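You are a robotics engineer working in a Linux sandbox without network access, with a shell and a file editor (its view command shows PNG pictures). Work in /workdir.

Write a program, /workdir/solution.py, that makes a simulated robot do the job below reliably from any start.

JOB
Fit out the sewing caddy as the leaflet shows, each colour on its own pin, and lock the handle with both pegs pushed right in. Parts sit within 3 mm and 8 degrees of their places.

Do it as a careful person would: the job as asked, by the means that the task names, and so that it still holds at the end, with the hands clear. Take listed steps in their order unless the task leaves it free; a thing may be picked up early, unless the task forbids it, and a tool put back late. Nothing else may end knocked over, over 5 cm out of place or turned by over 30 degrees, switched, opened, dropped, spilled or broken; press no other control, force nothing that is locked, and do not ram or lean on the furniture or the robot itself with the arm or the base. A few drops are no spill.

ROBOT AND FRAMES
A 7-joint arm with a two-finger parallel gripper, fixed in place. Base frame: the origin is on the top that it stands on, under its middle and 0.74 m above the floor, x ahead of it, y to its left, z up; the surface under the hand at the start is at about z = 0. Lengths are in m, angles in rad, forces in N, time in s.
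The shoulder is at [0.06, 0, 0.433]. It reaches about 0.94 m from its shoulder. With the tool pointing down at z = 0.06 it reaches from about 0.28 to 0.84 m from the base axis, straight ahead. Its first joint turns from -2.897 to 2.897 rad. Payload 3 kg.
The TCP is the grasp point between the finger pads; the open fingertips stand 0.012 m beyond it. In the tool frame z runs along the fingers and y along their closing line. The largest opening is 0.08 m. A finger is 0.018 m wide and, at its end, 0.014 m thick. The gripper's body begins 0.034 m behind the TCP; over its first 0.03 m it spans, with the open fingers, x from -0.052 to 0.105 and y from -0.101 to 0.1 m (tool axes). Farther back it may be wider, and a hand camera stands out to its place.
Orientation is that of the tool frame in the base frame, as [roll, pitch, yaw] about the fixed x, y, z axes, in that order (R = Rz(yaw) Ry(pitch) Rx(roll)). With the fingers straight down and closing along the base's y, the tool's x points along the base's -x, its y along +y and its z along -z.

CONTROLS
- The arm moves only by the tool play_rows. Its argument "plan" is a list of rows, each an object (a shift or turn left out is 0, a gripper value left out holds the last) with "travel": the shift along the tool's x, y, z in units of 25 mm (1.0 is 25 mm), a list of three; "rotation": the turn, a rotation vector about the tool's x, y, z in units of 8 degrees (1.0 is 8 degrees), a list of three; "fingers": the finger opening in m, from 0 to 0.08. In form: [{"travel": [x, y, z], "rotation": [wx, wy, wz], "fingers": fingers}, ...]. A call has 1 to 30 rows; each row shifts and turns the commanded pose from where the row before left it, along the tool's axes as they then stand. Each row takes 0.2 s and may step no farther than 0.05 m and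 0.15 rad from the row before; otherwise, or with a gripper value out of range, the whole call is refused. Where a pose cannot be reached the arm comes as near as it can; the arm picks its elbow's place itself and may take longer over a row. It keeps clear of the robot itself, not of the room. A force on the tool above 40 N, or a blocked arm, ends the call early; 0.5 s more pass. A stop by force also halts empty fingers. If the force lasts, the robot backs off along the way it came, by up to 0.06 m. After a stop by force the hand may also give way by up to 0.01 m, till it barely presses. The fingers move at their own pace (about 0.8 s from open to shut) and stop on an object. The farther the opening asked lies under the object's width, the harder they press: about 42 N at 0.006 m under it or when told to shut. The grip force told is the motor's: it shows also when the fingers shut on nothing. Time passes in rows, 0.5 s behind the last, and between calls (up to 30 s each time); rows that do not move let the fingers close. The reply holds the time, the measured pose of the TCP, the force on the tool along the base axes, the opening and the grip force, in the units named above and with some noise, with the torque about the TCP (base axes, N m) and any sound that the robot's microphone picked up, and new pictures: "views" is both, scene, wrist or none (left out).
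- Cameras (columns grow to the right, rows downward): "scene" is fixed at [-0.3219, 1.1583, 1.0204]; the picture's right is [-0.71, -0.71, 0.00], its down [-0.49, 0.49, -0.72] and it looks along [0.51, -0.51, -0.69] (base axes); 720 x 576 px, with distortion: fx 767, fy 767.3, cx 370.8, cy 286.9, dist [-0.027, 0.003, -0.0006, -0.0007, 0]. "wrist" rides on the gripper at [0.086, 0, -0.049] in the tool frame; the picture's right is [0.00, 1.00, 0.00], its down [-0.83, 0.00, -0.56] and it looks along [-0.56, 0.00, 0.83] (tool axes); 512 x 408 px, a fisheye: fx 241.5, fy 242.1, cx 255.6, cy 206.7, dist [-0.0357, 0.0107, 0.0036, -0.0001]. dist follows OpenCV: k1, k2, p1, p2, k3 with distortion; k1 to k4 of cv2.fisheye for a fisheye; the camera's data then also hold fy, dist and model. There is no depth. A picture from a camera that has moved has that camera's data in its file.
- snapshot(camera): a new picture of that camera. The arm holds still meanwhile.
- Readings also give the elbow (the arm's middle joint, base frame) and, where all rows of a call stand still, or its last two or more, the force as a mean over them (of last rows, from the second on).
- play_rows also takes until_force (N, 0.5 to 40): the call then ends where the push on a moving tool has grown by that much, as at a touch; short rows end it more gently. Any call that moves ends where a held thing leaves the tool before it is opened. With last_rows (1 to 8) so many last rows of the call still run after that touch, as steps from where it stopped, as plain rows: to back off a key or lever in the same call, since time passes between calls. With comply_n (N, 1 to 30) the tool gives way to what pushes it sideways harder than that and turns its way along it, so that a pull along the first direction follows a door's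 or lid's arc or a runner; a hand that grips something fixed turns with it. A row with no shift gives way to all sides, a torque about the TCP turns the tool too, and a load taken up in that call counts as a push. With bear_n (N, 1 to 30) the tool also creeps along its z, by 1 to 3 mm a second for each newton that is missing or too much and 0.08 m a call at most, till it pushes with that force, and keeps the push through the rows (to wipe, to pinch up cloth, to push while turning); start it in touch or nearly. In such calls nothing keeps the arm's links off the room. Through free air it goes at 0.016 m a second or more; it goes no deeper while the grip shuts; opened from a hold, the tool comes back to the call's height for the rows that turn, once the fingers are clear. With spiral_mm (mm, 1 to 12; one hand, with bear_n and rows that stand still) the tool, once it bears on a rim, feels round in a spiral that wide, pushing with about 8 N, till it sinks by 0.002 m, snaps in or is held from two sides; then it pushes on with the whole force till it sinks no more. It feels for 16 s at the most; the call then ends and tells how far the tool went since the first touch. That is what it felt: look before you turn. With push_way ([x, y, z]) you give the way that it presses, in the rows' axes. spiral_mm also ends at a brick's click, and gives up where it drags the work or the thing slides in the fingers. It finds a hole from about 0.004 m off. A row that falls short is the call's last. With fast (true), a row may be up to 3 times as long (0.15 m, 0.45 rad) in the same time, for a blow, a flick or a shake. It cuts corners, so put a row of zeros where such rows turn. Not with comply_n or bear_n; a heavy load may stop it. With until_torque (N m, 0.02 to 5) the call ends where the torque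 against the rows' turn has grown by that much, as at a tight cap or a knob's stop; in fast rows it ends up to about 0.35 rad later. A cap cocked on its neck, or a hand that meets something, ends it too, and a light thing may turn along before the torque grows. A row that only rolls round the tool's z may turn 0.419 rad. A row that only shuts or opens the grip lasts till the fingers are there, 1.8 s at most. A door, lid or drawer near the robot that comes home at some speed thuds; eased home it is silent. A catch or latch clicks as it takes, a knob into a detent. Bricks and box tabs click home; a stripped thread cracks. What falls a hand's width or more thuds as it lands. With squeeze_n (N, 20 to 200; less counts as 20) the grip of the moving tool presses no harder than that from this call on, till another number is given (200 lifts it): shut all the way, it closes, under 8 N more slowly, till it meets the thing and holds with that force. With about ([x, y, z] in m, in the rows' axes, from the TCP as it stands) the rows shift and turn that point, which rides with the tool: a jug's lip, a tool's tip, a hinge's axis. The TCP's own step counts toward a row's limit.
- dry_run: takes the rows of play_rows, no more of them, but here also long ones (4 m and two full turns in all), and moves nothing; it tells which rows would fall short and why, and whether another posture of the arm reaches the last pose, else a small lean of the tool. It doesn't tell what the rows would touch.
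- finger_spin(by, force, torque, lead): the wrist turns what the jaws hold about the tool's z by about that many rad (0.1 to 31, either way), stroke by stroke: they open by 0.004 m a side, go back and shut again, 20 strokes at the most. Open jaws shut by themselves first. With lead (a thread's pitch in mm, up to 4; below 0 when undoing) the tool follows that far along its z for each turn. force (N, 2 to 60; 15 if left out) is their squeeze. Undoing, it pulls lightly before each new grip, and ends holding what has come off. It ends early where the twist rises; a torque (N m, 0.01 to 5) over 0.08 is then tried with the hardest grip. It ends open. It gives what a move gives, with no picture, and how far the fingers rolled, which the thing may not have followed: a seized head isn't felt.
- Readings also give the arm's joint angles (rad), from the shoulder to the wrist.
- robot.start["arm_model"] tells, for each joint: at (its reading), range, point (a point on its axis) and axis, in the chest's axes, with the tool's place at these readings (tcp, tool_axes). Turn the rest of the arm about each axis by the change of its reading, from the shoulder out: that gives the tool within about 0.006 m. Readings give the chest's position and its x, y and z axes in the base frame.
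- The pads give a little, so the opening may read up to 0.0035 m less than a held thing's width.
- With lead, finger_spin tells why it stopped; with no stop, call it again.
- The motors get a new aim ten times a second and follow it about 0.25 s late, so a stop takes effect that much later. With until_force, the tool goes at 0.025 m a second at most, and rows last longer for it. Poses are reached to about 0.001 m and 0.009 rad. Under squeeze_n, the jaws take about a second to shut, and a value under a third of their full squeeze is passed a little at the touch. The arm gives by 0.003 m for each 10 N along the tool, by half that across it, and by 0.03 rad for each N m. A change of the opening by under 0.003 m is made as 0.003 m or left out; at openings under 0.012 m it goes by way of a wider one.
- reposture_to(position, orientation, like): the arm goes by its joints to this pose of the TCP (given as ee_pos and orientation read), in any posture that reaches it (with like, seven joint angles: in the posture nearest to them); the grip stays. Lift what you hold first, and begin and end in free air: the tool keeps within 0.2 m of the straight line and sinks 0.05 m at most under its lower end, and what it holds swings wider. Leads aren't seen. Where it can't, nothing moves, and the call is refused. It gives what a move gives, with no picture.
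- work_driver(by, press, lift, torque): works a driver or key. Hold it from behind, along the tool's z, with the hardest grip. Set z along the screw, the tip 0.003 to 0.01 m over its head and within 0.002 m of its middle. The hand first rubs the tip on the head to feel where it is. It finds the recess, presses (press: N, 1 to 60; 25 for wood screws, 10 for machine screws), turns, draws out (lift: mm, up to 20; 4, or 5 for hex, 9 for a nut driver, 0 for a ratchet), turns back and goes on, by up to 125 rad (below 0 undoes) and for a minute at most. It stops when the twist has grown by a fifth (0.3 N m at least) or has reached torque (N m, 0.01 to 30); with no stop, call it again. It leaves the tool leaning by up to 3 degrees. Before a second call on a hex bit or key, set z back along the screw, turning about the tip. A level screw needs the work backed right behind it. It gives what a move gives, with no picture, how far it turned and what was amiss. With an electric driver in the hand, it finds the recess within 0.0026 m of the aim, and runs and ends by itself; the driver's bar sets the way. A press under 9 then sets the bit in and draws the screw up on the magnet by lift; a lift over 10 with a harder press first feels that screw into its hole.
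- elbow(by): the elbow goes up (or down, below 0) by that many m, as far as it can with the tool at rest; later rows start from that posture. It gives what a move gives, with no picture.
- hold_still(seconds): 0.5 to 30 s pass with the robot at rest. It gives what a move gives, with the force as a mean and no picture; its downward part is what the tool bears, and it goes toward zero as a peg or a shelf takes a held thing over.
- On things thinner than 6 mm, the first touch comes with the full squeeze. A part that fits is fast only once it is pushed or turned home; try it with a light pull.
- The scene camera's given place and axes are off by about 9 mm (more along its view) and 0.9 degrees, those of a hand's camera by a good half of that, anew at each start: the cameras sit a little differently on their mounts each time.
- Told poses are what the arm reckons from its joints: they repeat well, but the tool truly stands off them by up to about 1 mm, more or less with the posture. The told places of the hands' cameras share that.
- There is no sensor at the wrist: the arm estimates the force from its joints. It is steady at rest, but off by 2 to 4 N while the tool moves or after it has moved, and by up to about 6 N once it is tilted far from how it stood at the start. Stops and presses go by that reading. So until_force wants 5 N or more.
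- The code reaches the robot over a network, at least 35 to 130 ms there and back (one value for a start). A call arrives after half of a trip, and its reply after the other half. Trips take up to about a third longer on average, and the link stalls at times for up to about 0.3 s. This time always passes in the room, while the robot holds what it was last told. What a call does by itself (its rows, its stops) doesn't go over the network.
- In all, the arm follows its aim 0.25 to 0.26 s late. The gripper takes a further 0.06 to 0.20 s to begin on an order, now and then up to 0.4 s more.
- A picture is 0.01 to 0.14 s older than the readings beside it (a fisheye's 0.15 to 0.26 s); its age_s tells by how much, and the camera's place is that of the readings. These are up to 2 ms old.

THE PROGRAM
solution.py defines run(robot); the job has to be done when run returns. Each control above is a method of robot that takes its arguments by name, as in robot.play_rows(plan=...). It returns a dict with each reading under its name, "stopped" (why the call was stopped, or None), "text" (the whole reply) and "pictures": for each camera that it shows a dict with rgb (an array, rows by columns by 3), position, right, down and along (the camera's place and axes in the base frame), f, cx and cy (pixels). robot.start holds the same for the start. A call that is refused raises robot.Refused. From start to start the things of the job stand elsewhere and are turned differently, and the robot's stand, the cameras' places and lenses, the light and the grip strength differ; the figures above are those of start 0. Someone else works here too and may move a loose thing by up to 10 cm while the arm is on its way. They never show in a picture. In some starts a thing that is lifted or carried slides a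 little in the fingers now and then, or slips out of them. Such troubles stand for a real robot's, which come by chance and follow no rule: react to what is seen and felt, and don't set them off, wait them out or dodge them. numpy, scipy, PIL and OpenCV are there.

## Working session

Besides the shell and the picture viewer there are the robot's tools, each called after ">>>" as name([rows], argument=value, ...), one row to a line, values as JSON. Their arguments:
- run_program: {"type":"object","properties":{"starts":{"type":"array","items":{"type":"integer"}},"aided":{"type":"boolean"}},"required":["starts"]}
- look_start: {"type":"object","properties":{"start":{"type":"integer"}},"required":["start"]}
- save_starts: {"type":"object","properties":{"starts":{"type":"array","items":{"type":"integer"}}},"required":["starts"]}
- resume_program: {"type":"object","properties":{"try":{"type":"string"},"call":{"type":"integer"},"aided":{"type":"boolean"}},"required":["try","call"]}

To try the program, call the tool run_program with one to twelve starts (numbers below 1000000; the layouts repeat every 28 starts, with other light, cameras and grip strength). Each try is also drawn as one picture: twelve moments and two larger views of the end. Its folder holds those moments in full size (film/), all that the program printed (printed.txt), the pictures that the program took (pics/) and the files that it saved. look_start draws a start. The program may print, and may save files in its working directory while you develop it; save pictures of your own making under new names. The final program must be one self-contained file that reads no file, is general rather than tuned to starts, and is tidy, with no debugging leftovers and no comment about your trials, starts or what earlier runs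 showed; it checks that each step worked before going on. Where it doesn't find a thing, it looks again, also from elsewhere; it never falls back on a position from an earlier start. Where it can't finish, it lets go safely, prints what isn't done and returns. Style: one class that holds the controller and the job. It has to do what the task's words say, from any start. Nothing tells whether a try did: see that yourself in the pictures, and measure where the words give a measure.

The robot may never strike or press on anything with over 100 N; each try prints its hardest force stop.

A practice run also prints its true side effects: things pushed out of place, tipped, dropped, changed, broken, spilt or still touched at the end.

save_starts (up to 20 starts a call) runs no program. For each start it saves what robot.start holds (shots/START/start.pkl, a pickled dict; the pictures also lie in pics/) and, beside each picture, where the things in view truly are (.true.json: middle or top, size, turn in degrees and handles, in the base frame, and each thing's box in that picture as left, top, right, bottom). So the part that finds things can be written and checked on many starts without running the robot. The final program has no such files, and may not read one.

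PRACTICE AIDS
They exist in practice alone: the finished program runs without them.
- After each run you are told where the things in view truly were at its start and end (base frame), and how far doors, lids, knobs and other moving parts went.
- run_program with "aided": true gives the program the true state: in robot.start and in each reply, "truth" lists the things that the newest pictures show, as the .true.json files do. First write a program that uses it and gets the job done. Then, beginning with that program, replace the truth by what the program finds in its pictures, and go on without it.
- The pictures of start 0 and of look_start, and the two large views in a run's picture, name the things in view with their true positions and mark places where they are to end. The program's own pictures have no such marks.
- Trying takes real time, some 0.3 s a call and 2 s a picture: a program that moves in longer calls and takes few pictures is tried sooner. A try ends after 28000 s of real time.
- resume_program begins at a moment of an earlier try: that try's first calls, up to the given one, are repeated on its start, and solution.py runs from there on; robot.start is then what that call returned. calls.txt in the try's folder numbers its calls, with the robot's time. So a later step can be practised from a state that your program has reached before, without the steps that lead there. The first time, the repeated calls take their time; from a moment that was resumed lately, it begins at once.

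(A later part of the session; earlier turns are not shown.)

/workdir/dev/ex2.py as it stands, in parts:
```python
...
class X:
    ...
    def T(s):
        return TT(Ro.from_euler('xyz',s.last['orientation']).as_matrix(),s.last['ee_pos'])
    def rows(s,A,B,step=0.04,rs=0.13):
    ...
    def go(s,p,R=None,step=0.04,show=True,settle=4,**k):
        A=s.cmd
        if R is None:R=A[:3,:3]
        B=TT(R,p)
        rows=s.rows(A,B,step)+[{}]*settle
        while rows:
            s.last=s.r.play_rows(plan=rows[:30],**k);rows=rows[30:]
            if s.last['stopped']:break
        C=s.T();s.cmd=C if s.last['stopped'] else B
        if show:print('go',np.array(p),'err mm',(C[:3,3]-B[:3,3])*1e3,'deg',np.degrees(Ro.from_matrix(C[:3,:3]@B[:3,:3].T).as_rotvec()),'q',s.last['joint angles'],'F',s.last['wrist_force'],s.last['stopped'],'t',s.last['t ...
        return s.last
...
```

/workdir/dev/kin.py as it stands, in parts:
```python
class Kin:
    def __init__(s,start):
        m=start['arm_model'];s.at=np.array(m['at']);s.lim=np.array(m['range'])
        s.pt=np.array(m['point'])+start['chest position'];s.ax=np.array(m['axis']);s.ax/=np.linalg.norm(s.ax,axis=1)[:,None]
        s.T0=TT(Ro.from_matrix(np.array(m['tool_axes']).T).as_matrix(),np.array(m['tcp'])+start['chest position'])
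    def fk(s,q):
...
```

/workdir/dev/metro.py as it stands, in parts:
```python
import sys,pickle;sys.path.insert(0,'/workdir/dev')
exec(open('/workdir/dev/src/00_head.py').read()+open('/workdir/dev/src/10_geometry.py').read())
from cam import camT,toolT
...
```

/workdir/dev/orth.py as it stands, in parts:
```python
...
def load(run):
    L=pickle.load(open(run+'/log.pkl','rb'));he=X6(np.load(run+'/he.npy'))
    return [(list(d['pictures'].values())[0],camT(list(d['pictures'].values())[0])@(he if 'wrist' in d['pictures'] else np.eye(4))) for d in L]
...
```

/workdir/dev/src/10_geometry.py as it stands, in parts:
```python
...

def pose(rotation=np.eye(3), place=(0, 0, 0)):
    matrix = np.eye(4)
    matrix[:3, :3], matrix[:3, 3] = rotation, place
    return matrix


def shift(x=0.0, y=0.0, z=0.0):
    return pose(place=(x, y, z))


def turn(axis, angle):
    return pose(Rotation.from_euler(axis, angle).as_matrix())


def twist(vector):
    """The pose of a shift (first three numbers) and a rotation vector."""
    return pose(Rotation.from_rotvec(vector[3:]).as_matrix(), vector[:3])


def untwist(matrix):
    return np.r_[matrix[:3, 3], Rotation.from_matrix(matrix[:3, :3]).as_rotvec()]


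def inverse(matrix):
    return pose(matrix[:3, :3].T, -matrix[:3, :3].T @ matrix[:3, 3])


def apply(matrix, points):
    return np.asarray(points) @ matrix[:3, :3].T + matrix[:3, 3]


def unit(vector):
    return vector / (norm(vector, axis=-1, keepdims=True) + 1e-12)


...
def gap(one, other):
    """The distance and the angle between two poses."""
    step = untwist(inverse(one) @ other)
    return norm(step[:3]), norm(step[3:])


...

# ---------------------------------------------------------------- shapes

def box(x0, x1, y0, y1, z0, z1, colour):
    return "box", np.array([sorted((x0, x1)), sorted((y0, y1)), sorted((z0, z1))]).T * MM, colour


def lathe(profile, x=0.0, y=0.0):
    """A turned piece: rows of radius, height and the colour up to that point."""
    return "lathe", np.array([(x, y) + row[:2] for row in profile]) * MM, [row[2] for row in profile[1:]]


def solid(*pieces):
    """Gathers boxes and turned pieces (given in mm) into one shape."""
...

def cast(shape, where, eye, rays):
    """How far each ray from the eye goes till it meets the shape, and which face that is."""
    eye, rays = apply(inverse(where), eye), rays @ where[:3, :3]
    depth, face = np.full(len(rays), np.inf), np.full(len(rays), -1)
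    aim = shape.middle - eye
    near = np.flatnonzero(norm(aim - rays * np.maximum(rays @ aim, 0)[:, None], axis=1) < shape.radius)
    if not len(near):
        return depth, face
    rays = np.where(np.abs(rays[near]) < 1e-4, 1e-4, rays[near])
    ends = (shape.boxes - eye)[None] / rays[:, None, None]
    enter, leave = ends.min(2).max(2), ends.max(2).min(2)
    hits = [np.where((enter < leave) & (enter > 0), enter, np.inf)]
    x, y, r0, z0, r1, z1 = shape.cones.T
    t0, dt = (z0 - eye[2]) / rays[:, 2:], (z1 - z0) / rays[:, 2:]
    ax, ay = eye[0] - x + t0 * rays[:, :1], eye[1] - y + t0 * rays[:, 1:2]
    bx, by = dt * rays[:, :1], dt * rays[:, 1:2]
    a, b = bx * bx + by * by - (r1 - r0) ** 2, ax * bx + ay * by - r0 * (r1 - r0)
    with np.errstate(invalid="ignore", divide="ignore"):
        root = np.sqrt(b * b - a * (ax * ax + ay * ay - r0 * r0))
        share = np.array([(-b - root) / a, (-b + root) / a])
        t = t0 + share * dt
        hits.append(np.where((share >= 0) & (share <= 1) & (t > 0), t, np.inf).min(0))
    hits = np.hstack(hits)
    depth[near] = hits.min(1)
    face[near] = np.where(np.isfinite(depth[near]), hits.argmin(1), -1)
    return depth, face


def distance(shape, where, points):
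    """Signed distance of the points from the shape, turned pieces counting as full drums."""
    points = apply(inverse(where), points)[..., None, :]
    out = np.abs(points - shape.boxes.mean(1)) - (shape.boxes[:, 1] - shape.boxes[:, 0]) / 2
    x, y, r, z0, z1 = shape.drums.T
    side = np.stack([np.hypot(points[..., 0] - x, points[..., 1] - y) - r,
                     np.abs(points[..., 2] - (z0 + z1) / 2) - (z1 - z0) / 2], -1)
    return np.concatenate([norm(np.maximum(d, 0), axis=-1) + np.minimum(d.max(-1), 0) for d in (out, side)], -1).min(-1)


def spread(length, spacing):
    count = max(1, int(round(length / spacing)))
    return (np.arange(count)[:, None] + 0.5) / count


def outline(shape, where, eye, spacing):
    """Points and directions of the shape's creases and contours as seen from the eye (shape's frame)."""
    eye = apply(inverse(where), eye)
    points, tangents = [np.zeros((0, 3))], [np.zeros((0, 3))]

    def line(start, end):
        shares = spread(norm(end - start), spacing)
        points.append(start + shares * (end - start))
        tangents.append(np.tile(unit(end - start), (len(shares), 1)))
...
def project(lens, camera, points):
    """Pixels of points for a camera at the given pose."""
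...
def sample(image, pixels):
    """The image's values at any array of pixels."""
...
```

View /workdir/pics/a.png

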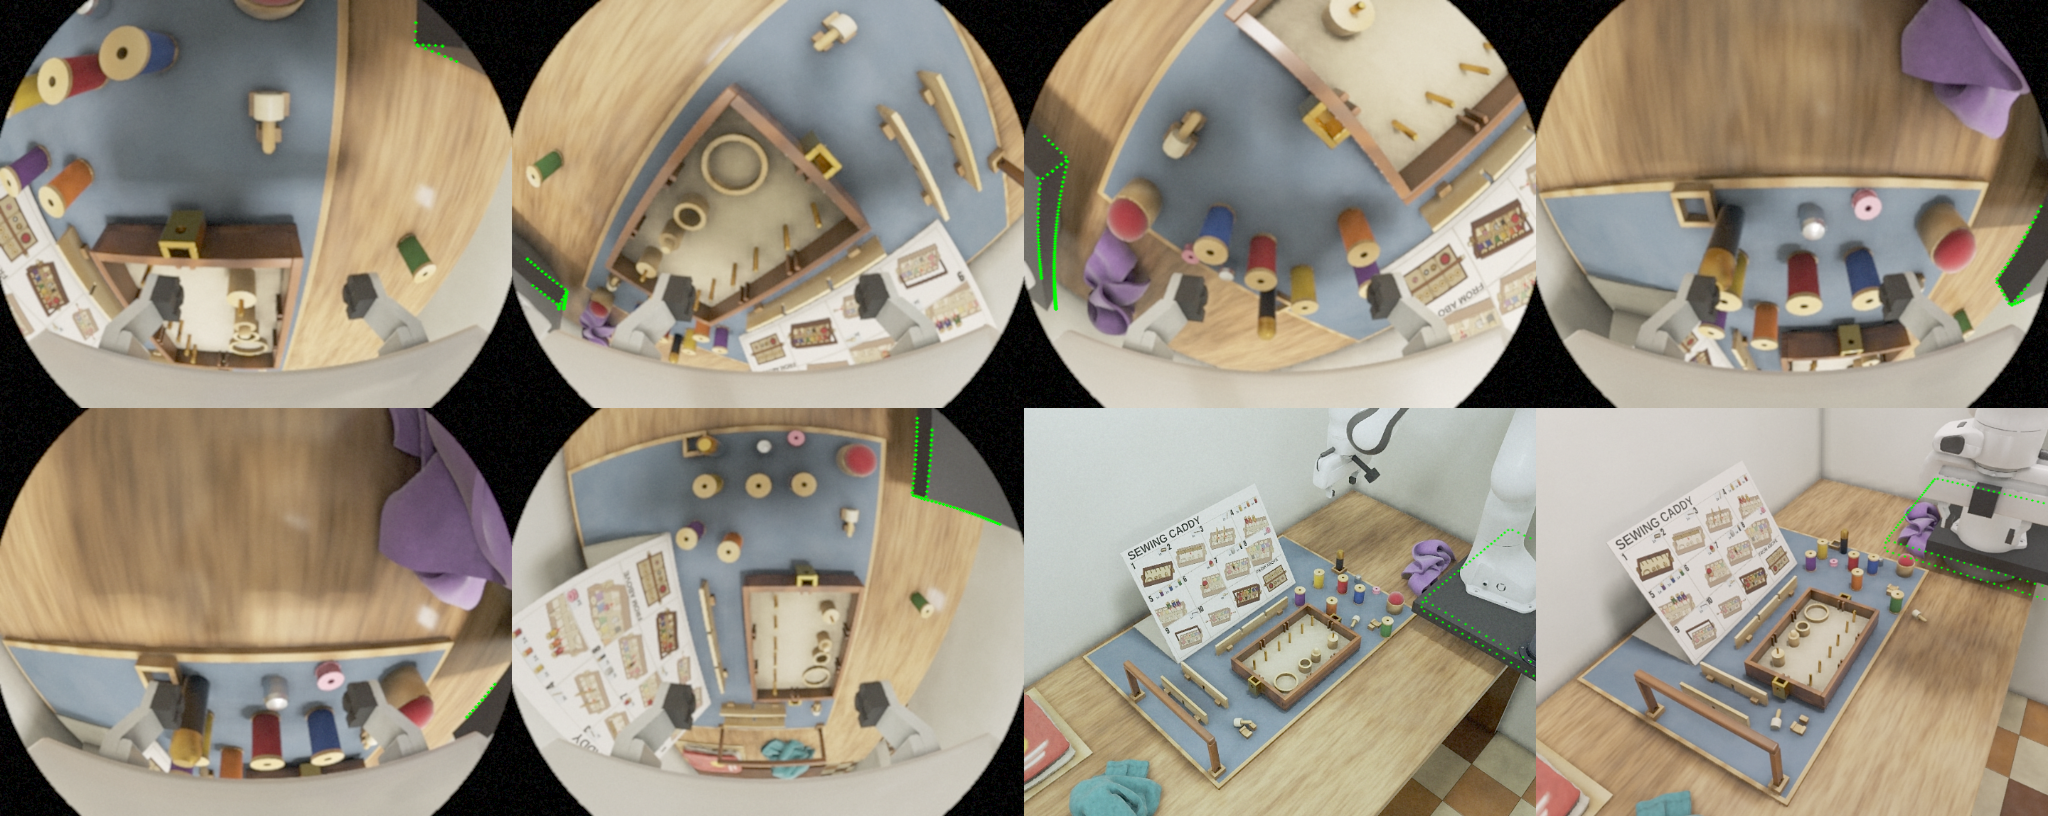

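```bash
cd /workdir/dev
cat > src/00_head.py <<'E'
"""Fits out the sewing caddy.

Every thing is modelled as boxes and turned pieces. The models are found in the pictures by
colour and outline, fitted to the edges there, and used to pick grasps that clear the rest.
"""
from collections import namedtuple
from types import SimpleNamespace

import cv2
import numpy as np
from numpy.linalg import norm
from scipy.spatial.transform import Rotation

MM = 0.001
DEG = np.pi / 180
UP = np.array([0.0, 0.0, 1.0])

Shape = namedtuple("Shape", "boxes cones lathes drums colours middle radius")


E
python - <<'E'
s=open('src/10_geometry.py').read()
s=s.replace('''def outline(shape''','''def skin(shape, spacing):
    """Points all over the shape's faces, edges included, and the face that each lies on."""
    patches = []
    for corners in shape.boxes:
        ticks = [np.linspace(low, high, int(np.ceil((high - low) / spacing)) + 1) for low, high in corners.T]
        grid = np.stack(np.meshgrid(*ticks), -1).reshape(-1, 3)
        patches.append(grid[((grid == corners[0]) | (grid == corners[1])).any(1)])
    for x, y, r0, z0, r1, z1 in shape.cones:
        rings = np.linspace((r0, z0), (r1, z1), int(np.ceil(np.hypot(r1 - r0, z1 - z0) / spacing)) + 1)
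        rings = [(r, z, 2 * np.pi * spread(2 * np.pi * r, spacing)) for r, z in rings]
        patches.append(np.vstack([np.c_[x + r * np.cos(a), y + r * np.sin(a), z + 0 * a] for r, z, a in rings]))
    return np.vstack(patches)


def outline(shape''').replace('''"""Points all over the shape's faces, edges included, and the face that each lies on."""''','''"""Points all over the shape's faces, edges included."""''')
s=s.replace('''    return np.asarray(points) @ matrix[:3, :3].T + matrix[:3, 3]
''','''    """Points moved by one pose, or by each of a stack of poses."""
    place = matrix[:3, 3] if matrix.ndim == 2 else matrix[..., None, :3, 3]
    return np.asarray(points) @ np.swapaxes(matrix[..., :3, :3], -1, -2) + place
''')
s=s.replace('''def inverse(matrix):
    return pose(matrix[:3, :3].T, -matrix[:3, :3].T @ matrix[:3, 3])
''','''def inverse(matrix):
    return np.linalg.inv(matrix)
''')
old=s[s.index('def distance('):s.index('def spread(')]
new='''def distance(shape, where, points, within=0.05):
    """Signed distance of the points from the shape, up to a limit; turned pieces count as full drums."""
    local = apply(inverse(where), points.reshape(-1, 3))
    least = np.full(len(local), within)
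    near = np.flatnonzero(norm(local - shape.middle, axis=1) < shape.radius + within)
    x, y, z = local[near].T
    offsets = [[np.abs(v - (low + high) / 2) - (high - low) / 2 for v, (low, high) in zip((x, y, z), corners.T)]
               for corners in shape.boxes]
    offsets += [[np.hypot(x - x0, y - y0) - r, np.abs(z - (z0 + z1) / 2) - (z1 - z0) / 2]
                for x0, y0, r, z0, z1 in shape.drums]
    least[near] = np.min([norm(np.maximum(d, 0), axis=0) + np.minimum(np.max(d, 0), 0) for d in offsets], 0)
    return np.minimum(least, within).reshape(points.shape[:-1])


'''
s=s.replace(old,new)
open('src/10_geometry.py','w').write(s)
E
cat > src/20_models.py <<'E'
# ---------------------------------------------------------------- the things (sizes in mm)

SIDES = (1, -1)
PINS = dict(red=-102, orange=-64, yellow=-19, green=19, blue=64, purple=102)
FLOOR = 20

CADDY = solid(
    box(-126, 126, -81, 81, 10, FLOOR, "felt"),
    *[box(-135, 135, 81 * s, 90 * s, 10, 50, "walnut") for s in SIDES],
    *[box(126 * s, 135 * s, -81, 81, 10, 50, "walnut") for s in SIDES],
    *[box(120.5 * s, 126 * s, 3.4 * t, 8 * t, FLOOR, 47.5, "walnut") for s in SIDES for t in SIDES],
    *[box(x + 3.4 * t, x + 8 * t, 75.5 * s, 81 * s, FLOOR, 47.5, "walnut")
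      for x in (-42, 42) for s in SIDES for t in SIDES],
    *[box(146 * s, 151 * s, -13.5, 13.5, 11, 49.5, "brass") for s in SIDES],
    *[box(135 * s, 146 * s, 8.4 * t, 13.5 * t, 11, 49.5, "brass") for s in SIDES for t in SIDES],
    *[lathe([(2.5, FLOOR), (2.5, 51.5, "brass"), (1.8, 54.5, "brass"), (0, 54.5, "brass")], x, 43)
      for x in PINS.values()],
    lathe([(28, FLOOR), (28, 28.5, "wood"), (24, 28.5, "wood"), (24, FLOOR, "wood")], -82, -42),
    lathe([(16.2, FLOOR), (16.2, 40, "wood"), (11.3, 40, "wood"), (11.3, FLOOR, "wood")], -18, -42),
    lathe([(12, FLOOR), (12, 46, "wood"), (6.4, 46, "wood")], 21, -42),
    lathe([(6.4, 46), (4.7, 58, "wood"), (0, 58, "wood")], 21, -42),
    lathe([(13, FLOOR), (13, 50, "wood"), (2, 50, "wood")], 83, -42),
    lathe([(2, 50), (2, 66, "brass"), (0, 66, "brass")], 83, -42))
LONG_DIVIDER = solid(
    box(-38.6, 38.6, -3, 3, 0, 36, "wood"),
    *[box(45.4 * s, 125.5 * s, -3, 3, 0, 36, "wood") for s in SIDES],
    *[box(38.6 * s, 45.4 * s, -3, 3, 0, 18, "wood") for s in SIDES])
CROSS_DIVIDER = solid(
    box(-80.5, 80.5, -3, 3, 18, 36, "wood"), *[box(3.4 * s, 80.5 * s, -3, 3, 0, 18, "wood") for s in SIDES])
HANDLE = solid(
    box(-145.5, 145.5, -7, 7, 111, 126, "walnut"),
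    *[box(135.5 * s, 145.5 * s, -7.8, 7.8, 0, 111, "walnut") for s in SIDES])
REELS = {colour: solid(lathe([
    (3.3, 8), (3.3, 0, "black"), (14.5, 0, "wood"), (14.5, 3.5, "wood"), (13.6, 3.5, "wood"), (13.6, 48.5, colour),
    (14.5, 48.5, "wood"), (14.5, 52, "wood"), (3.3, 52, "wood"), (3.3, 44, "black")])) for colour in PINS}
PINCUSHION = solid(lathe([
    (0, 0), (23, 0, "wood"), (23, 37, "wood"), (22, 37, "wood"),
    *[(22 * np.cos(a), 37 + 20 * np.sin(a), "velvet") for a in np.arange(15, 91, 15) * DEG]]))
THIMBLE = solid(lathe([(0, 0), (10.3, 0, "steel"), (9.3, 18, "steel"), (7.5, 22, "steel"), (0, 22, "shine")]))
NEEDLE_CASE = solid(lathe([
    (0, 0), (10, 0, "black"), (10, 51.5, "black"), (11, 51.5, "brass"), (11, 67, "brass"), (7, 74, "brass"),
    (0, 74, "brass")]))
BOBBIN = solid(lathe([(2.7, 0), (10.5, 0, "pink"), (10.5, 12, "pink"), (2.7, 12, "pink"), (2.7, 0, "black")]))
PEG = solid(lathe([(0, 0), (9, 0, "cream"), (9, 16, "cream"), (3.9, 16, "cream")]),
            lathe([(3.9, 16), (3.9, 37, "wood"), (1.9, 40, "wood"), (0, 40, "wood")]))

MAT_TOP = 9
MAT = solid(box(-360, 360, -262, 262, 5, MAT_TOP - 0.3, "wood"), box(-352, 352, -254, 254, 8, MAT_TOP, "mat"))
FIXTURES = solid(
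    box(-1200, 1200, -1200, 1200, -50, 0, "wood"), box(-1200, 1200, 275, 400, 0, 900, "paper"),
    *[box(224 * s, 242 * s, -218, -192, MAT_TOP, 17, "wood") for s in SIDES],
    *[box(206 * s, 217 * s, -213, -197, MAT_TOP, 22, "wood") for s in SIDES],
    *[box(x - 7, x + 7, 7, 24, MAT_TOP, 17, "wood") for x in (-93, 93)],
    *[box(x - 8.5, x + 8.5, y - 7, y + 7, MAT_TOP, 17, "wood") for x in (-215, -275) for y in (-100, 12)],
    *[box(-352, -324, y - 12, y + 12, MAT_TOP, 27, "wood") for y in (-230, 51)],
    box(323, 357, -7, 28, MAT_TOP, 25, "wood"))
LEAFLET = solid(box(-210, 210, 0, 3, 0, 297, "paper"))
LEAFLET_ON_MAT = shift(0, 62.6 * MM, 15 * MM) @ turn("x", -30.8 * DEG)
PEDESTAL = solid(box(-300, 147, -217, 217, 67, 102, "black"), lathe([(100, 102), (100, 520, "paper")], 50, 0))

PALM = solid(
    box(-20, 20, -101, 101, -108, -34, "paper"), box(-52, -20, -17, 17, -80, -43, "black"),
    box(76, 108, -13, 13, -80, -48, "black"), box(20, 90, -10, 10, -96, -72, "black"),
    lathe([(44, -158), (44, -108, "paper")]), lathe([(36, -150), (36, -112, "paper"), (0, -112, "paper")], -37, -37))


def fingers(opening):
    """Both fingers at an opening in m; the first two boxes are the pads."""
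    y = opening / 2 / MM
    return solid(*[box(-x, x, (y + inner) * s, (y + outer) * s, z0, z1, "black")
                   for x, inner, outer, z0, z1 in ((8.75, 0, 8.6, -5.7, 12), (9, 8.6, 14, -6, 12),
                                                   (10, 9, 20, -16, -6), (10.5, 14, 26, -34, -16)) for s in SIDES])


def thing(name, shape, where=None, **more):
    return SimpleNamespace(name=name, shape=shape, pose=where, held=False, **more)


def kit():
    """The parts in the leaflet's order.

    A seat is the part's pose in the caddy, the entry how far it has to be from there to be clear.
    A hold is a point (x, z) of the part and how far the TCP stays behind that point.
    """
    def part(name, shape, seat, entry, width, holds, facing=np.eye(4), turned=True):
        return thing(name, shape, seat=shift(*np.multiply(seat, MM)) @ facing, entry=entry * MM, width=width * MM,
                     holds=np.multiply(holds, MM), turned=turned, points=skin(shape, 6 * MM), done=False)

    return [
        part("long divider", LONG_DIVIDER, (0, 0, FLOOR), 30, 6, [(0, 30, 6)], turned=False),
        *[part("cross divider", CROSS_DIVIDER, (42 * s, 0, FLOOR), 30, 6, [(17, 30, 3), (-17, 30, 3)],
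               turn("z", 90 * DEG), turned=False) for s in SIDES],
        *[part(f"{colour} reel", REELS[colour], (x, 43, FLOOR), 34.5, 29, [(0, 42, 0), (0, 46, 3)])
          for colour, x in PINS.items()],
        part("pincushion", PINCUSHION, (-82, -42, FLOOR), 8.5, 46, [(0, 32, 4), (0, 34, 8)]),
        part("thimble", THIMBLE, (21, -42, 46), 12, 20, [(0, 11, 4), (0, 13, 7)]),
        part("needle case", NEEDLE_CASE, (-18, -42, FLOOR), 20, 22, [(0, 60, 0), (0, 60, 6)]),
        part("bobbin", BOBBIN, (83, -42, 50), 16, 21, [(0, 6, 8), (0, 8, 8.5)]),
        part("handle", HANDLE, (0, 0, 16), 33.5, 16, [(0, 118, 0), (30, 118, 0), (-30, 118, 0)], turned=False),
        *[part("peg", PEG, (167 * s, 0, 36), 24, 18, [(0, 5, 6), (0, 5, 8.5)], turn("y", -90 * DEG * s))
          for s in SIDES]]


E
python - <<'E'
import re
s=open('/workdir/dev/src/10_geometry.py').read()
print(s[s.index('def lathe'):s.index('def cast')])
E
```

```text
def lathe(profile, x=0.0, y=0.0):
    """A turned piece: rows of radius, height and the colour up to that point."""
    return "lathe", np.array([(x, y) + row[:2] for row in profile]) * MM, [row[2] for row in profile[1:]]


def solid(*pieces):
    """Gathers boxes and turned pieces (given in mm) into one shape."""
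    boxes = [piece for piece in pieces if piece[0] == "box"]
    lathes = [piece for piece in pieces if piece[0] == "lathe"]
    cones = [np.c_[rows[:-1], rows[1:, 2:]] for _, rows, _ in lathes]
    hulls = [corners for _, corners, _ in boxes]
    drums = [(*rows[0, :2], rows[:, 2].max(), rows[:, 3].min(), rows[:, 3].max()) for _, rows, _ in lathes]
    ends = np.array(hulls + [[(x - r, y - r, z0), (x + r, y + r, z1)] for x, y, r, z0, z1 in drums])
    low, high = ends[:, 0].min(0), ends[:, 1].max(0)
    return Shape(np.array(hulls).reshape(-1, 2, 3), np.vstack(cones + [np.zeros((0, 6))]),
                 [piece[1:] for piece in lathes], np.array(drums).reshape(-1, 5),
                 [piece[2] for piece in boxes] + [colour for piece in lathes for colour in piece[2]],
                 (low + high) / 2, norm(high - low) / 2)
```

```bash
cd /workdir/dev; cat > src/30_arm.py <<'E'
class CaddyFitter:
    """The robot's controller and the job."""

    def __init__(self, robot):
        self.robot = robot
        model, chest = robot.start["arm_model"], robot.start["chest position"]
        self.home, self.limits = np.array(model["at"]), np.array(model["range"])
        self.pivots, self.axes = np.array(model["point"]) + chest, unit(np.array(model["axis"]))
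        self.home_tool = pose(Rotation.from_matrix(np.transpose(model["tool_axes"])).as_matrix(),
                              np.add(model["tcp"], chest))
        self.palm_points = skin(PALM, 11 * MM)
        self.mount = np.eye(4)
        self.views = []
        self.mat, self.fixtures = thing("mat", MAT), thing("fixtures", FIXTURES)
        self.leaflet, self.caddy = thing("leaflet", LEAFLET), thing("caddy", CADDY)
        self.parts = kit()
        self.things = [self.mat, self.fixtures, self.leaflet, self.caddy,
                       thing("pedestal", PEDESTAL, np.eye(4)), *self.parts]
        self.note(robot.start)

    # ------------------------------------------------------------ kinematics

    def forward(self, joints):
        """Tool poses, joint places and joint axes for a stack of postures."""
        chain, places, axes = np.eye(4)[None].repeat(len(joints), 0), [], []
        for angles, pivot, axis in zip((joints - self.home).T, self.pivots, self.axes):
            places.append(chain[:, :3, :3] @ pivot + chain[:, :3, 3])
            axes.append(chain[:, :3, :3] @ axis)
            link = np.eye(4)[None].repeat(len(joints), 0)
            link[:, :3, :3] = Rotation.from_rotvec(np.outer(angles, axis)).as_matrix()
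            link[:, :3, 3] = pivot - link[:, :3, :3] @ pivot
            chain = chain @ link
        return chain @ self.home_tool, np.stack(places, 1), np.stack(axes, 1)

    def postures(self, goals, seed=None):
        """Joint angles for a stack of tool poses, and how far each stays from its limits (-1: no way)."""
        if seed is None:
            wrist = goals[:, :3, 3] - 0.2 * goals[:, :3, 2] - self.pivots[0]
            seed = np.tile([0, 0.4, 0, 2.1, 0, 0.65, 0], (len(goals), 1))
            seed[:, 0] = np.arctan2(wrist[:, 1], wrist[:, 0])
            neutral = self.forward(seed)[0]
            x, y = np.einsum("nij,nik->knj", neutral[:, :3, :2], goals[:, :3, :2])
            roll = np.arctan2(x[:, 1] - y[:, 0], x[:, 0] + y[:, 1])
            seed[:, 6] = (roll - self.limits[6].mean() + np.pi) % (2 * np.pi) - np.pi + self.limits[6].mean()
        joints = np.broadcast_to(seed, (len(goals), 7))
        low, high = self.limits.T
        for left in range(50, 0, -1):
            tools, places, axes = self.forward(joints)
            turns = Rotation.from_matrix(goals[:, :3, :3] @ tools[:, :3, :3].transpose(0, 2, 1)).as_rotvec()
            error = np.c_[goals[:, :3, 3] - tools[:, :3, 3], 0.3 * turns]
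            levers = np.dstack([np.cross(axes, tools[:, None, :3, 3] - places), 0.3 * axes])
            jacobian = levers.transpose(0, 2, 1)
            solver = levers @ inverse(jacobian @ levers + 1e-4 * np.eye(6))
            ease = np.maximum(low + 0.35 - joints, 0) - np.maximum(joints - high + 0.35, 0)
            ease[:, 2] -= 0.15 * joints[:, 2]
            ease = ease[..., None] * (left > 8)
            step = (solver @ (error[..., None] - jacobian @ ease) + ease)[..., 0]
            joints = np.clip(joints + step / np.maximum(1, np.abs(step).max(1, keepdims=True) / 0.3), low, high)
        margin = np.minimum(joints - low, high - joints).min(1)
        return joints, np.where(norm(error, axis=1) < 1 * MM, margin, -1)

    # ------------------------------------------------------------ moving

    def note(self, reply):
        """Takes in a reply's readings; tells whether the call ran to its end."""
        self.tool = pose(Rotation.from_euler("xyz", reply["orientation"]).as_matrix(), reply["ee_pos"])
        self.joints, self.opening = np.array(reply["joint angles"]), reply["width"]
        self.reply = reply
        return not reply["stopped"] and not any("out of reach" in key for key in reply)

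    def play(self, rows, **options):
        return all(self.note(self.robot.play_rows(plan=rows[k:k + 30], **options)) for k in range(0, len(rows), 30))

    def move(self, goal, pace=0.025, rest=2, **options):
        """Moves the tool straight to a pose, by at most `pace` a row."""
        way, spin = goal[:3, 3] - self.tool[:3, 3], untwist(inverse(self.tool) @ goal)[3:]
        count = int(np.ceil(max(norm(way) / pace, norm(spin) / 0.1, 1)))
        axes = [self.tool[:3, :3] @ Rotation.from_rotvec(spin * k / count).as_matrix() for k in range(count)]
        rows = [{"travel": list(way @ frame / count / (25 * MM)), "rotation": list(spin / count / (8 * DEG))}
                for frame in axes]
        return self.play(rows + [{}] * rest, **options)

    def grip(self, opening):
        self.play([{"fingers": float(np.clip(opening, 0, 0.08))}])

    def travel(self, goal, joints):
        """Takes the tool to a pose and posture, as high over the table as the way asks for."""
        far, turned = gap(self.tool, goal)
        if far < 0.02 and turned < 0.15:
            return self.move(goal)
        for level in np.arange(0.06, 0.4, 0.025):
            ends = np.array([shift(z=max(level - end[2, 3], 0)) @ end for end in (self.tool, goal)])
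            raised, margins = self.postures(ends, np.array([self.joints, joints]))
            tools, places, _ = self.forward(np.linspace(*raised, 25))
            if margins.min() > 0 and self.room(tools, places) > 22 * MM:
                break
        else:
            return False
        if gap(self.tool, ends[0])[0] > MM and not self.move(ends[0], rest=0):
            return False
        try:
            reply = self.robot.reposture_to(
                position=list(ends[1, :3, 3]), like=list(raised[1]),
                orientation=list(Rotation.from_matrix(ends[1, :3, :3]).as_euler("xyz")))
        except self.robot.Refused:
            return False
        return self.note(reply) and self.move(goal)

    # ------------------------------------------------------------ clearance

    def obstacles(self):
        return [other for other in self.things if other.pose is not None and not other.held]

    def room(self, tools, places):
        """The least distance of hand, wrist and load from the things along a path."""
        points = np.vstack([self.palm_points, skin(fingers(self.opening), 8 * MM)]
                           + [apply(part.pose, part.points) for part in self.parts if part.held])
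        points = apply(tools, points)
        return min(min(distance(other.shape, other.pose, points).min(),
                       distance(other.shape, other.pose, places[:, 5:], 0.12).min() - WRIST_RADIUS)
                   for other in self.obstacles())

    def rate(self, paths, opening, part=None):
        """Costs and first postures of short paths (a stack of stacks of tool poses); inf where barred."""
        tilt = np.arccos(np.clip(-paths[:, -1, 2, 2], -1, 1))
        cost = np.where(tilt < 75 * DEG, (tilt / (30 * DEG)) ** 2, np.inf)
        joints = np.zeros((len(paths), 7))
        tips = skin(fingers(opening), 4.5 * MM)
        for other in self.obstacles():
            free = np.flatnonzero(np.isfinite(cost))
            for points, least, ample in ((self.palm_points, 2 * MM, 14 * MM), (tips, 0.5 * MM, 6 * MM)):
                if len(free) and (other is not part or points is not tips):
                    room = distance(other.shape, other.pose, apply(paths[free], points), ample).min((1, 2))
                    cost[free] += np.where(room > least, 3 * ((ample - room) / (ample - least)) ** 2, np.inf)
        free = np.flatnonzero(np.isfinite(cost))
        if len(free):
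            last, last_margin = self.postures(paths[free, -1])
            joints[free], first_margin = self.postures(paths[free, 0], last)
            margin, wrists = np.minimum(first_margin, last_margin), self.forward(last)[1][:, 5:]
            room = np.min([distance(other.shape, other.pose, wrists, 0.1).min(1) for other in self.obstacles()], 0)
            cost[free] += np.where((margin > 0.08) & (room > WRIST_RADIUS),
                                   30 * np.maximum(0.35 - margin, 0) ** 2, np.inf)
        return cost, joints

E
cat > src/25_consts.py <<'E'
# ---------------------------------------------------------------- settings

WRIST_RADIUS = 0.07
SPINS = np.array([turn("z", angle) for angle in np.arange(0, 360, 15) * DEG])
FLIP = turn("x", np.pi)
GAMMA = 1.6


def slack(across, up, tilt, spin):
    """How far a fit may move a thing (mm and degrees), along and about the axes that it is told in."""
    return np.array([across * MM, across * MM, up * MM, tilt * DEG, tilt * DEG, spin * DEG])


FIXED = slack(1e-3, 1e-3, 1e-3, 1e-3)


E
cat > src/40_fit.py <<'E'
    # ------------------------------------------------------------ seeing

    def add_view(self, picture, on_hand=True):
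        axes = Rotation.from_matrix(np.transpose([picture["right"], picture["down"], picture["along"]]))
        light = cv2.GaussianBlur((picture["rgb"].astype(np.float32) / 255) ** GAMMA, (0, 0), 0.6)
        view = SimpleNamespace(
            lens=picture, told=pose(axes.as_matrix(), picture["position"]), light=light, on_hand=on_hand,
            tool=self.tool, fingers=thing("fingers", fingers(self.opening), np.eye(4)), nudge=np.zeros(6),
            slack=slack(0.3, 0.3, 0.06, 0.06) if on_hand else slack(10, 15, 1, 1))
        view.fingers.held = True
        self.views = self.views[-11:] + [view]
        return view

    def look(self):
        """A picture of the hand's camera, taken at rest."""
        self.play([{}] * 2, views="wrist")
        return self.add_view(self.reply["pictures"]["wrist"])

    def camera(self, view):
        return view.told @ (self.mount if view.on_hand else np.eye(4)) @ twist(view.nudge)

    @staticmethod
    def placed(item, view):
        return view.tool @ item.pose if item.held else item.pose

    def in_sight(self, points, view):
        """Which points lie in the picture and behind no known thing."""
        camera, lens = self.camera(view), view.lens
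        pixels, eye = project(lens, camera, points), camera[:3, 3]
        seen = ((pixels > 4) & (pixels < np.array(view.light.shape[1::-1]) - 5)).all(1)
        if view.on_hand:
            seen &= norm(pixels - (lens["cx"], lens["cy"]), axis=1) < 1.01 * lens["f"]
        screens = [(other.shape, self.placed(other, view)) for other in self.things + [view.fingers]
                   if other.pose is not None and other is not self.fixtures]
        for shape, where in screens + [(BODY, view.tool)]:
            rays = points[seen] - eye
            seen[seen] = cast(shape, where, eye, unit(rays))[0] > norm(rays, axis=1) - 1.5 * MM
        return seen

    def edges(self, item, view, spacing=3.5):
        """The visible points and directions of a thing's outline, about `spacing` pixels apart."""
        where, eye = self.placed(item, view), self.camera(view)[:3, 3]
        away = max(norm(apply(where, item.shape.middle) - eye), 1.2 * item.shape.radius)
        points, tangents = outline(item.shape, where, eye, spacing * away / view.lens["f"])
        points = apply(where, points)
        seen = self.in_sight(points, view)
        return points[seen], tangents[seen] @ where[:3, :3].T

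    def match(self, view, points, tangents, reach):
        """For each outline point: the picture's normal, the offset of the best edge along it, its weight."""
        camera = self.camera(view)
        pixels = project(view.lens, camera, points)
        ways = unit(project(view.lens, camera, points + 1e-4 * tangents) - pixels)
        normals = ways[:, ::-1] * (1, -1)
        offsets = np.arange(-reach - 1, reach + 1.01, 0.5)
        lines = pixels[:, None] + offsets[:, None] * normals[:, None]
        profile = sum(sample(view.light, lines + side * ways[:, None]) for side in (-1.2, 0, 1.2)) / 3
        profile /= (profile.mean((1, 2), keepdims=True) + 0.003) ** 0.7
        slope = norm(profile[:, 2:] - profile[:, :-2], axis=2)
        before, peak, after = slope[:, :-2], slope[:, 1:-1], slope[:, 2:]
        merit = peak * (peak >= before) * (peak > after) * np.exp(-2 * (offsets[2:-2] / reach) ** 2)
        best = np.arange(len(points)), merit.argmax(1)
        between = 0.25 * (before - after)[best] / ((before - 2 * peak + after)[best] - 1e-9)
        weights = np.clip((peak[best] - 0.04) / 0.16, 0, 1) * (merit[best] > 0)
        return normals, offsets[2:-2][best[1]] + np.clip(between, -0.5, 0.5), weights

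    def refine(self, slacks, views, reaches=(4, 3, 2, 1.5), calibrate=False):
        """Fits things, given as pairs with their slack, to the edges in the views."""
        sigma = np.concatenate([given for _, given in slacks] + [view.slack for view in views]
                               + [slack(6, 8, 0.7, 0.7) if calibrate else FIXED])
        moved = np.array([np.zeros(6) for _ in slacks] + [view.nudge for view in views] + [np.zeros(6)])
        for reach in reaches:
            normal, pull = np.diag(sigma ** -2), -moved.ravel() / sigma ** 2
            pivots = [pose(place=apply(item.pose, item.shape.middle)) for item, _ in slacks]
            for j, view in enumerate(views):
                camera = self.camera(view)
                for i, item in enumerate([item for item, _ in slacks] + [view.fingers] * calibrate):
                    points, tangents = self.edges(item, view)
                    if item is view.fingers:
                        x, y, z = apply(inverse(view.tool), points).T
                        keep = (np.abs(y) < view.fingers.shape.boxes[0, 1, 1] + 1e-5) & (x > 0)
                        points, tangents = points[keep], tangents[keep]
                    if len(points) < 4:
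                        continue
                    normals, offsets, weights = self.match(view, points, tangents, reach)
                    shifted = project(view.lens, camera, points[:, None] + 1e-6 * np.eye(4, 3))
                    slopes = ((shifted[:, :3] - shifted[:, 3:]) * normals[:, None]).sum(2) / 1e-6
                    jacobian = np.zeros((len(points), len(moved), 6))
                    if item is not view.fingers:
                        jacobian[:, i] = levers(view.tool @ pivots[i] if item.held else pivots[i], points, slopes)
                    jacobian[:, len(slacks) + j] = -levers(camera, points, slopes) * (not item.held)
                    jacobian[:, -1] = -levers(camera, points, slopes) * view.on_hand
                    jacobian = jacobian.reshape(len(points), -1)
                    weights = weights / (1 + (4 * offsets / reach) ** 2)
                    normal += jacobian.T @ (jacobian * weights[:, None])
                    pull += jacobian.T @ (weights * offsets)
            steps = np.linalg.solve(normal, pull).reshape(-1, 6)
            moved += steps
            for (item, _), pivot, step in zip(slacks, pivots, steps):
                item.pose = pivot @ twist(step) @ inverse(pivot) @ item.pose
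            for view, nudge in zip(views, moved[len(slacks):]):
                view.nudge = nudge.copy()
            self.mount = self.mount @ twist(steps[-1])

E
python - <<'E'
s=open('/workdir/dev/src/10_geometry.py').read()
s=s.replace('''# ---------------------------------------------------------------- shapes
''','''def levers(frame, points, slopes):
    """How values with these slopes at the points change as the points shift and turn with the frame."""
    slopes = slopes @ frame[:3, :3]
    return np.c_[slopes, np.cross(apply(inverse(frame), points), slopes)]


# ---------------------------------------------------------------- shapes
''')
open('/workdir/dev/src/10_geometry.py','w').write(s)
s=open('/workdir/dev/src/20_models.py').read()
s=s.replace('''PALM = solid(''','''BODY = solid(box(-22, 22, -103, 103, -108, -32, "paper"))
PALM = solid(''')
open('/workdir/dev/src/20_models.py','w').write(s)
E
cat > lib.py <<'E'
import sys,glob,pickle,time,os;sys.path.insert(0,'/workdir/dev')
_src=''.join(open(f).read() for f in sorted(glob.glob('/workdir/dev/src/*.py')))
open('/workdir/dev/built.py','w').write(_src)
exec(compile(_src,'/workdir/dev/built.py','exec'))
np.set_printoptions(precision=2,suppress=True,linewidth=200)
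def fmt(T): 
    return np.r_[T[:3,3]*1e3,np.degrees(Rotation.from_matrix(T[:3,:3]).as_euler('xyz'))]
def offline(start):
    return CaddyFitter(SimpleNamespace(start=start))
def draw(F,v,items,zoom=2,size=None,at=None):
    im=cv2.resize((255*(v.lens['rgb']/255.)**0.7).astype(np.uint8)[:,:,::-1],None,fx=zoom,fy=zoom,interpolation=cv2.INTER_CUBIC);U=[np.zeros((0,2))]
    for it in items:
        if it.pose is None:continue
        P,T=F.edges(it,v,8/zoom);uv=project(v.lens,F.camera(v),P);U.append(uv)
        for u in uv:cv2.circle(im,tuple(np.round(((u+0.5)*zoom-0.5)*4).astype(int)),4,(0,255,0),-1,cv2.LINE_AA,2)
    if size:
        c=(project(v.lens,F.camera(v),at) if at is not None else np.vstack(U).mean(0) if len(np.vstack(U)) else np.zeros(2))*zoom
        return cv2.getRectSubPix(im,size if isinstance(size,tuple) else (size,size),(float(c[0]),float(c[1])))
    return im
def label(im,t): return cv2.putText(im.copy(),str(t),(4,16),0,0.5,(0,255,255),1,cv2.LINE_AA)
def show(ims,nc=1):
    h=max(i.shape[0] for i in ims);w=max(i.shape[1] for i in ims)
    ims=[cv2.copyMakeBorder(i,0,h-i.shape[0],0,w-i.shape[1],0) for i in ims]
    while len(ims)%nc: ims.append(ims[0]*0)
    cv2.imwrite('/workdir/pics/a.png',np.vstack([np.hstack(ims[i:i+nc]) for i in range(0,len(ims),nc)]))
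E
cat > t2.py <<'E'
from lib import *
ims=[]
for run,st,W,idsets in (('007_start13',13,shift(0.278,0.498,0.009)@turn('z',-89*DEG),([3,4,5,6,7,8,9,10,11,12,13,14,15,16,25,26,27,28],[3,4,12,25],[5,13,26,41])),('005_start0',0,shift(0.278,0.5,0.009)@turn('z',-90*DEG),([6,7,8,9,10,11],[8],[10],[11])),('004_start0',0,shift(0.278,0.5,0.009)@turn('z',-90*DEG),(None,))):
  L=pickle.load(open(f'/workdir/runs/{run}/log.pkl','rb'))
  for ids in idsets:
    if ids is None: ids=[i for i,d in enumerate(L) if 'wrist' in d['pictures']]
    F=offline(pickle.load(open(f'/workdir/shots/{st}/start.pkl','rb')));V=[]
    for i in ids:
        F.note(L[i]);V.append(F.add_view(L[i]['pictures']['wrist']))
    t=time.time()
    F.refine([],V[:3],(24,20,16,12,8,6,4,3),True)
    F.caddy.pose=W
    F.refine([(F.caddy,slack(5,5,2,2))],V,(8,6,4,3,2,1.5,1.5),True)
    print(run,len(ids),'mount',fmt(F.mount),'cam in tool',(inverse(V[0].tool)@V[0].told@F.mount)[:3,3]*1e3,'caddy',fmt(F.caddy.pose),round(time.time()-t,1))
    ims.append(draw(F,V[0],[V[0].fingers,F.caddy],3)[750:1100,300:1250])
show(ims,2)
E
OMP_NUM_THREADS=1 python t2.py
```

```text
007_start13 18 mount [-0.15  0.2  -8.86  0.28 -0.43  0.03] cam in tool [ 90.78   0.37 -55.47] caddy [277.   499.99   7.43  -0.39  -0.01 -89.27] 5.5
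007_start13 4 mount [-1.85 -0.55 -8.91  0.04  0.05 -0.3 ] cam in tool [ 91.42  -1.33 -55.09] caddy [276.75 499.93   7.53  -0.35  -0.17 -89.02] 1.2
007_start13 4 mount [ 2.98 -0.22 -6.6  -0.2  -1.29  0.37] cam in tool [ 89.75   3.22 -53.14] caddy [278.37 498.95   7.66  -0.52  -0.13 -88.92] 1.2
005_start0 6 mount [-1.61  3.79  6.49 -0.27 -0.56 -0.6 ] cam in tool [ 79.12  -2.3  -44.56] caddy [280.89 499.14   9.5    0.27  -0.35 -90.04] 1.9
005_start0 1 mount [-1.29 -0.3   2.95  0.05 -0.62 -0.21] cam in tool [ 84.5   -1.87 -45.19] caddy [274.2  499.62   9.67  -0.07  -0.18 -90.4 ] 0.3
005_start0 1 mount [-1.84  0.26  4.39  0.09 -0.38 -0.2 ] cam in tool [ 83.22  -2.59 -44.31] caddy [275.37 500.14   8.7   -0.1    0.04 -90.28] 0.3
005_start0 1 mount [-1.89  1.4   5.1  -0.24 -0.52 -2.09] cam in tool [ 81.88  -2.64 -44.36] caddy [278.11 497.37   9.28   0.24  -1.16 -88.78] 0.3
004_start0 22 mount [-1.11  2.15  5.59  0.   -0.56 -0.84] cam in tool [ 80.44  -1.92 -44.33] caddy [277.96 500.29   8.73   0.23   0.05 -89.83] 4.8
```

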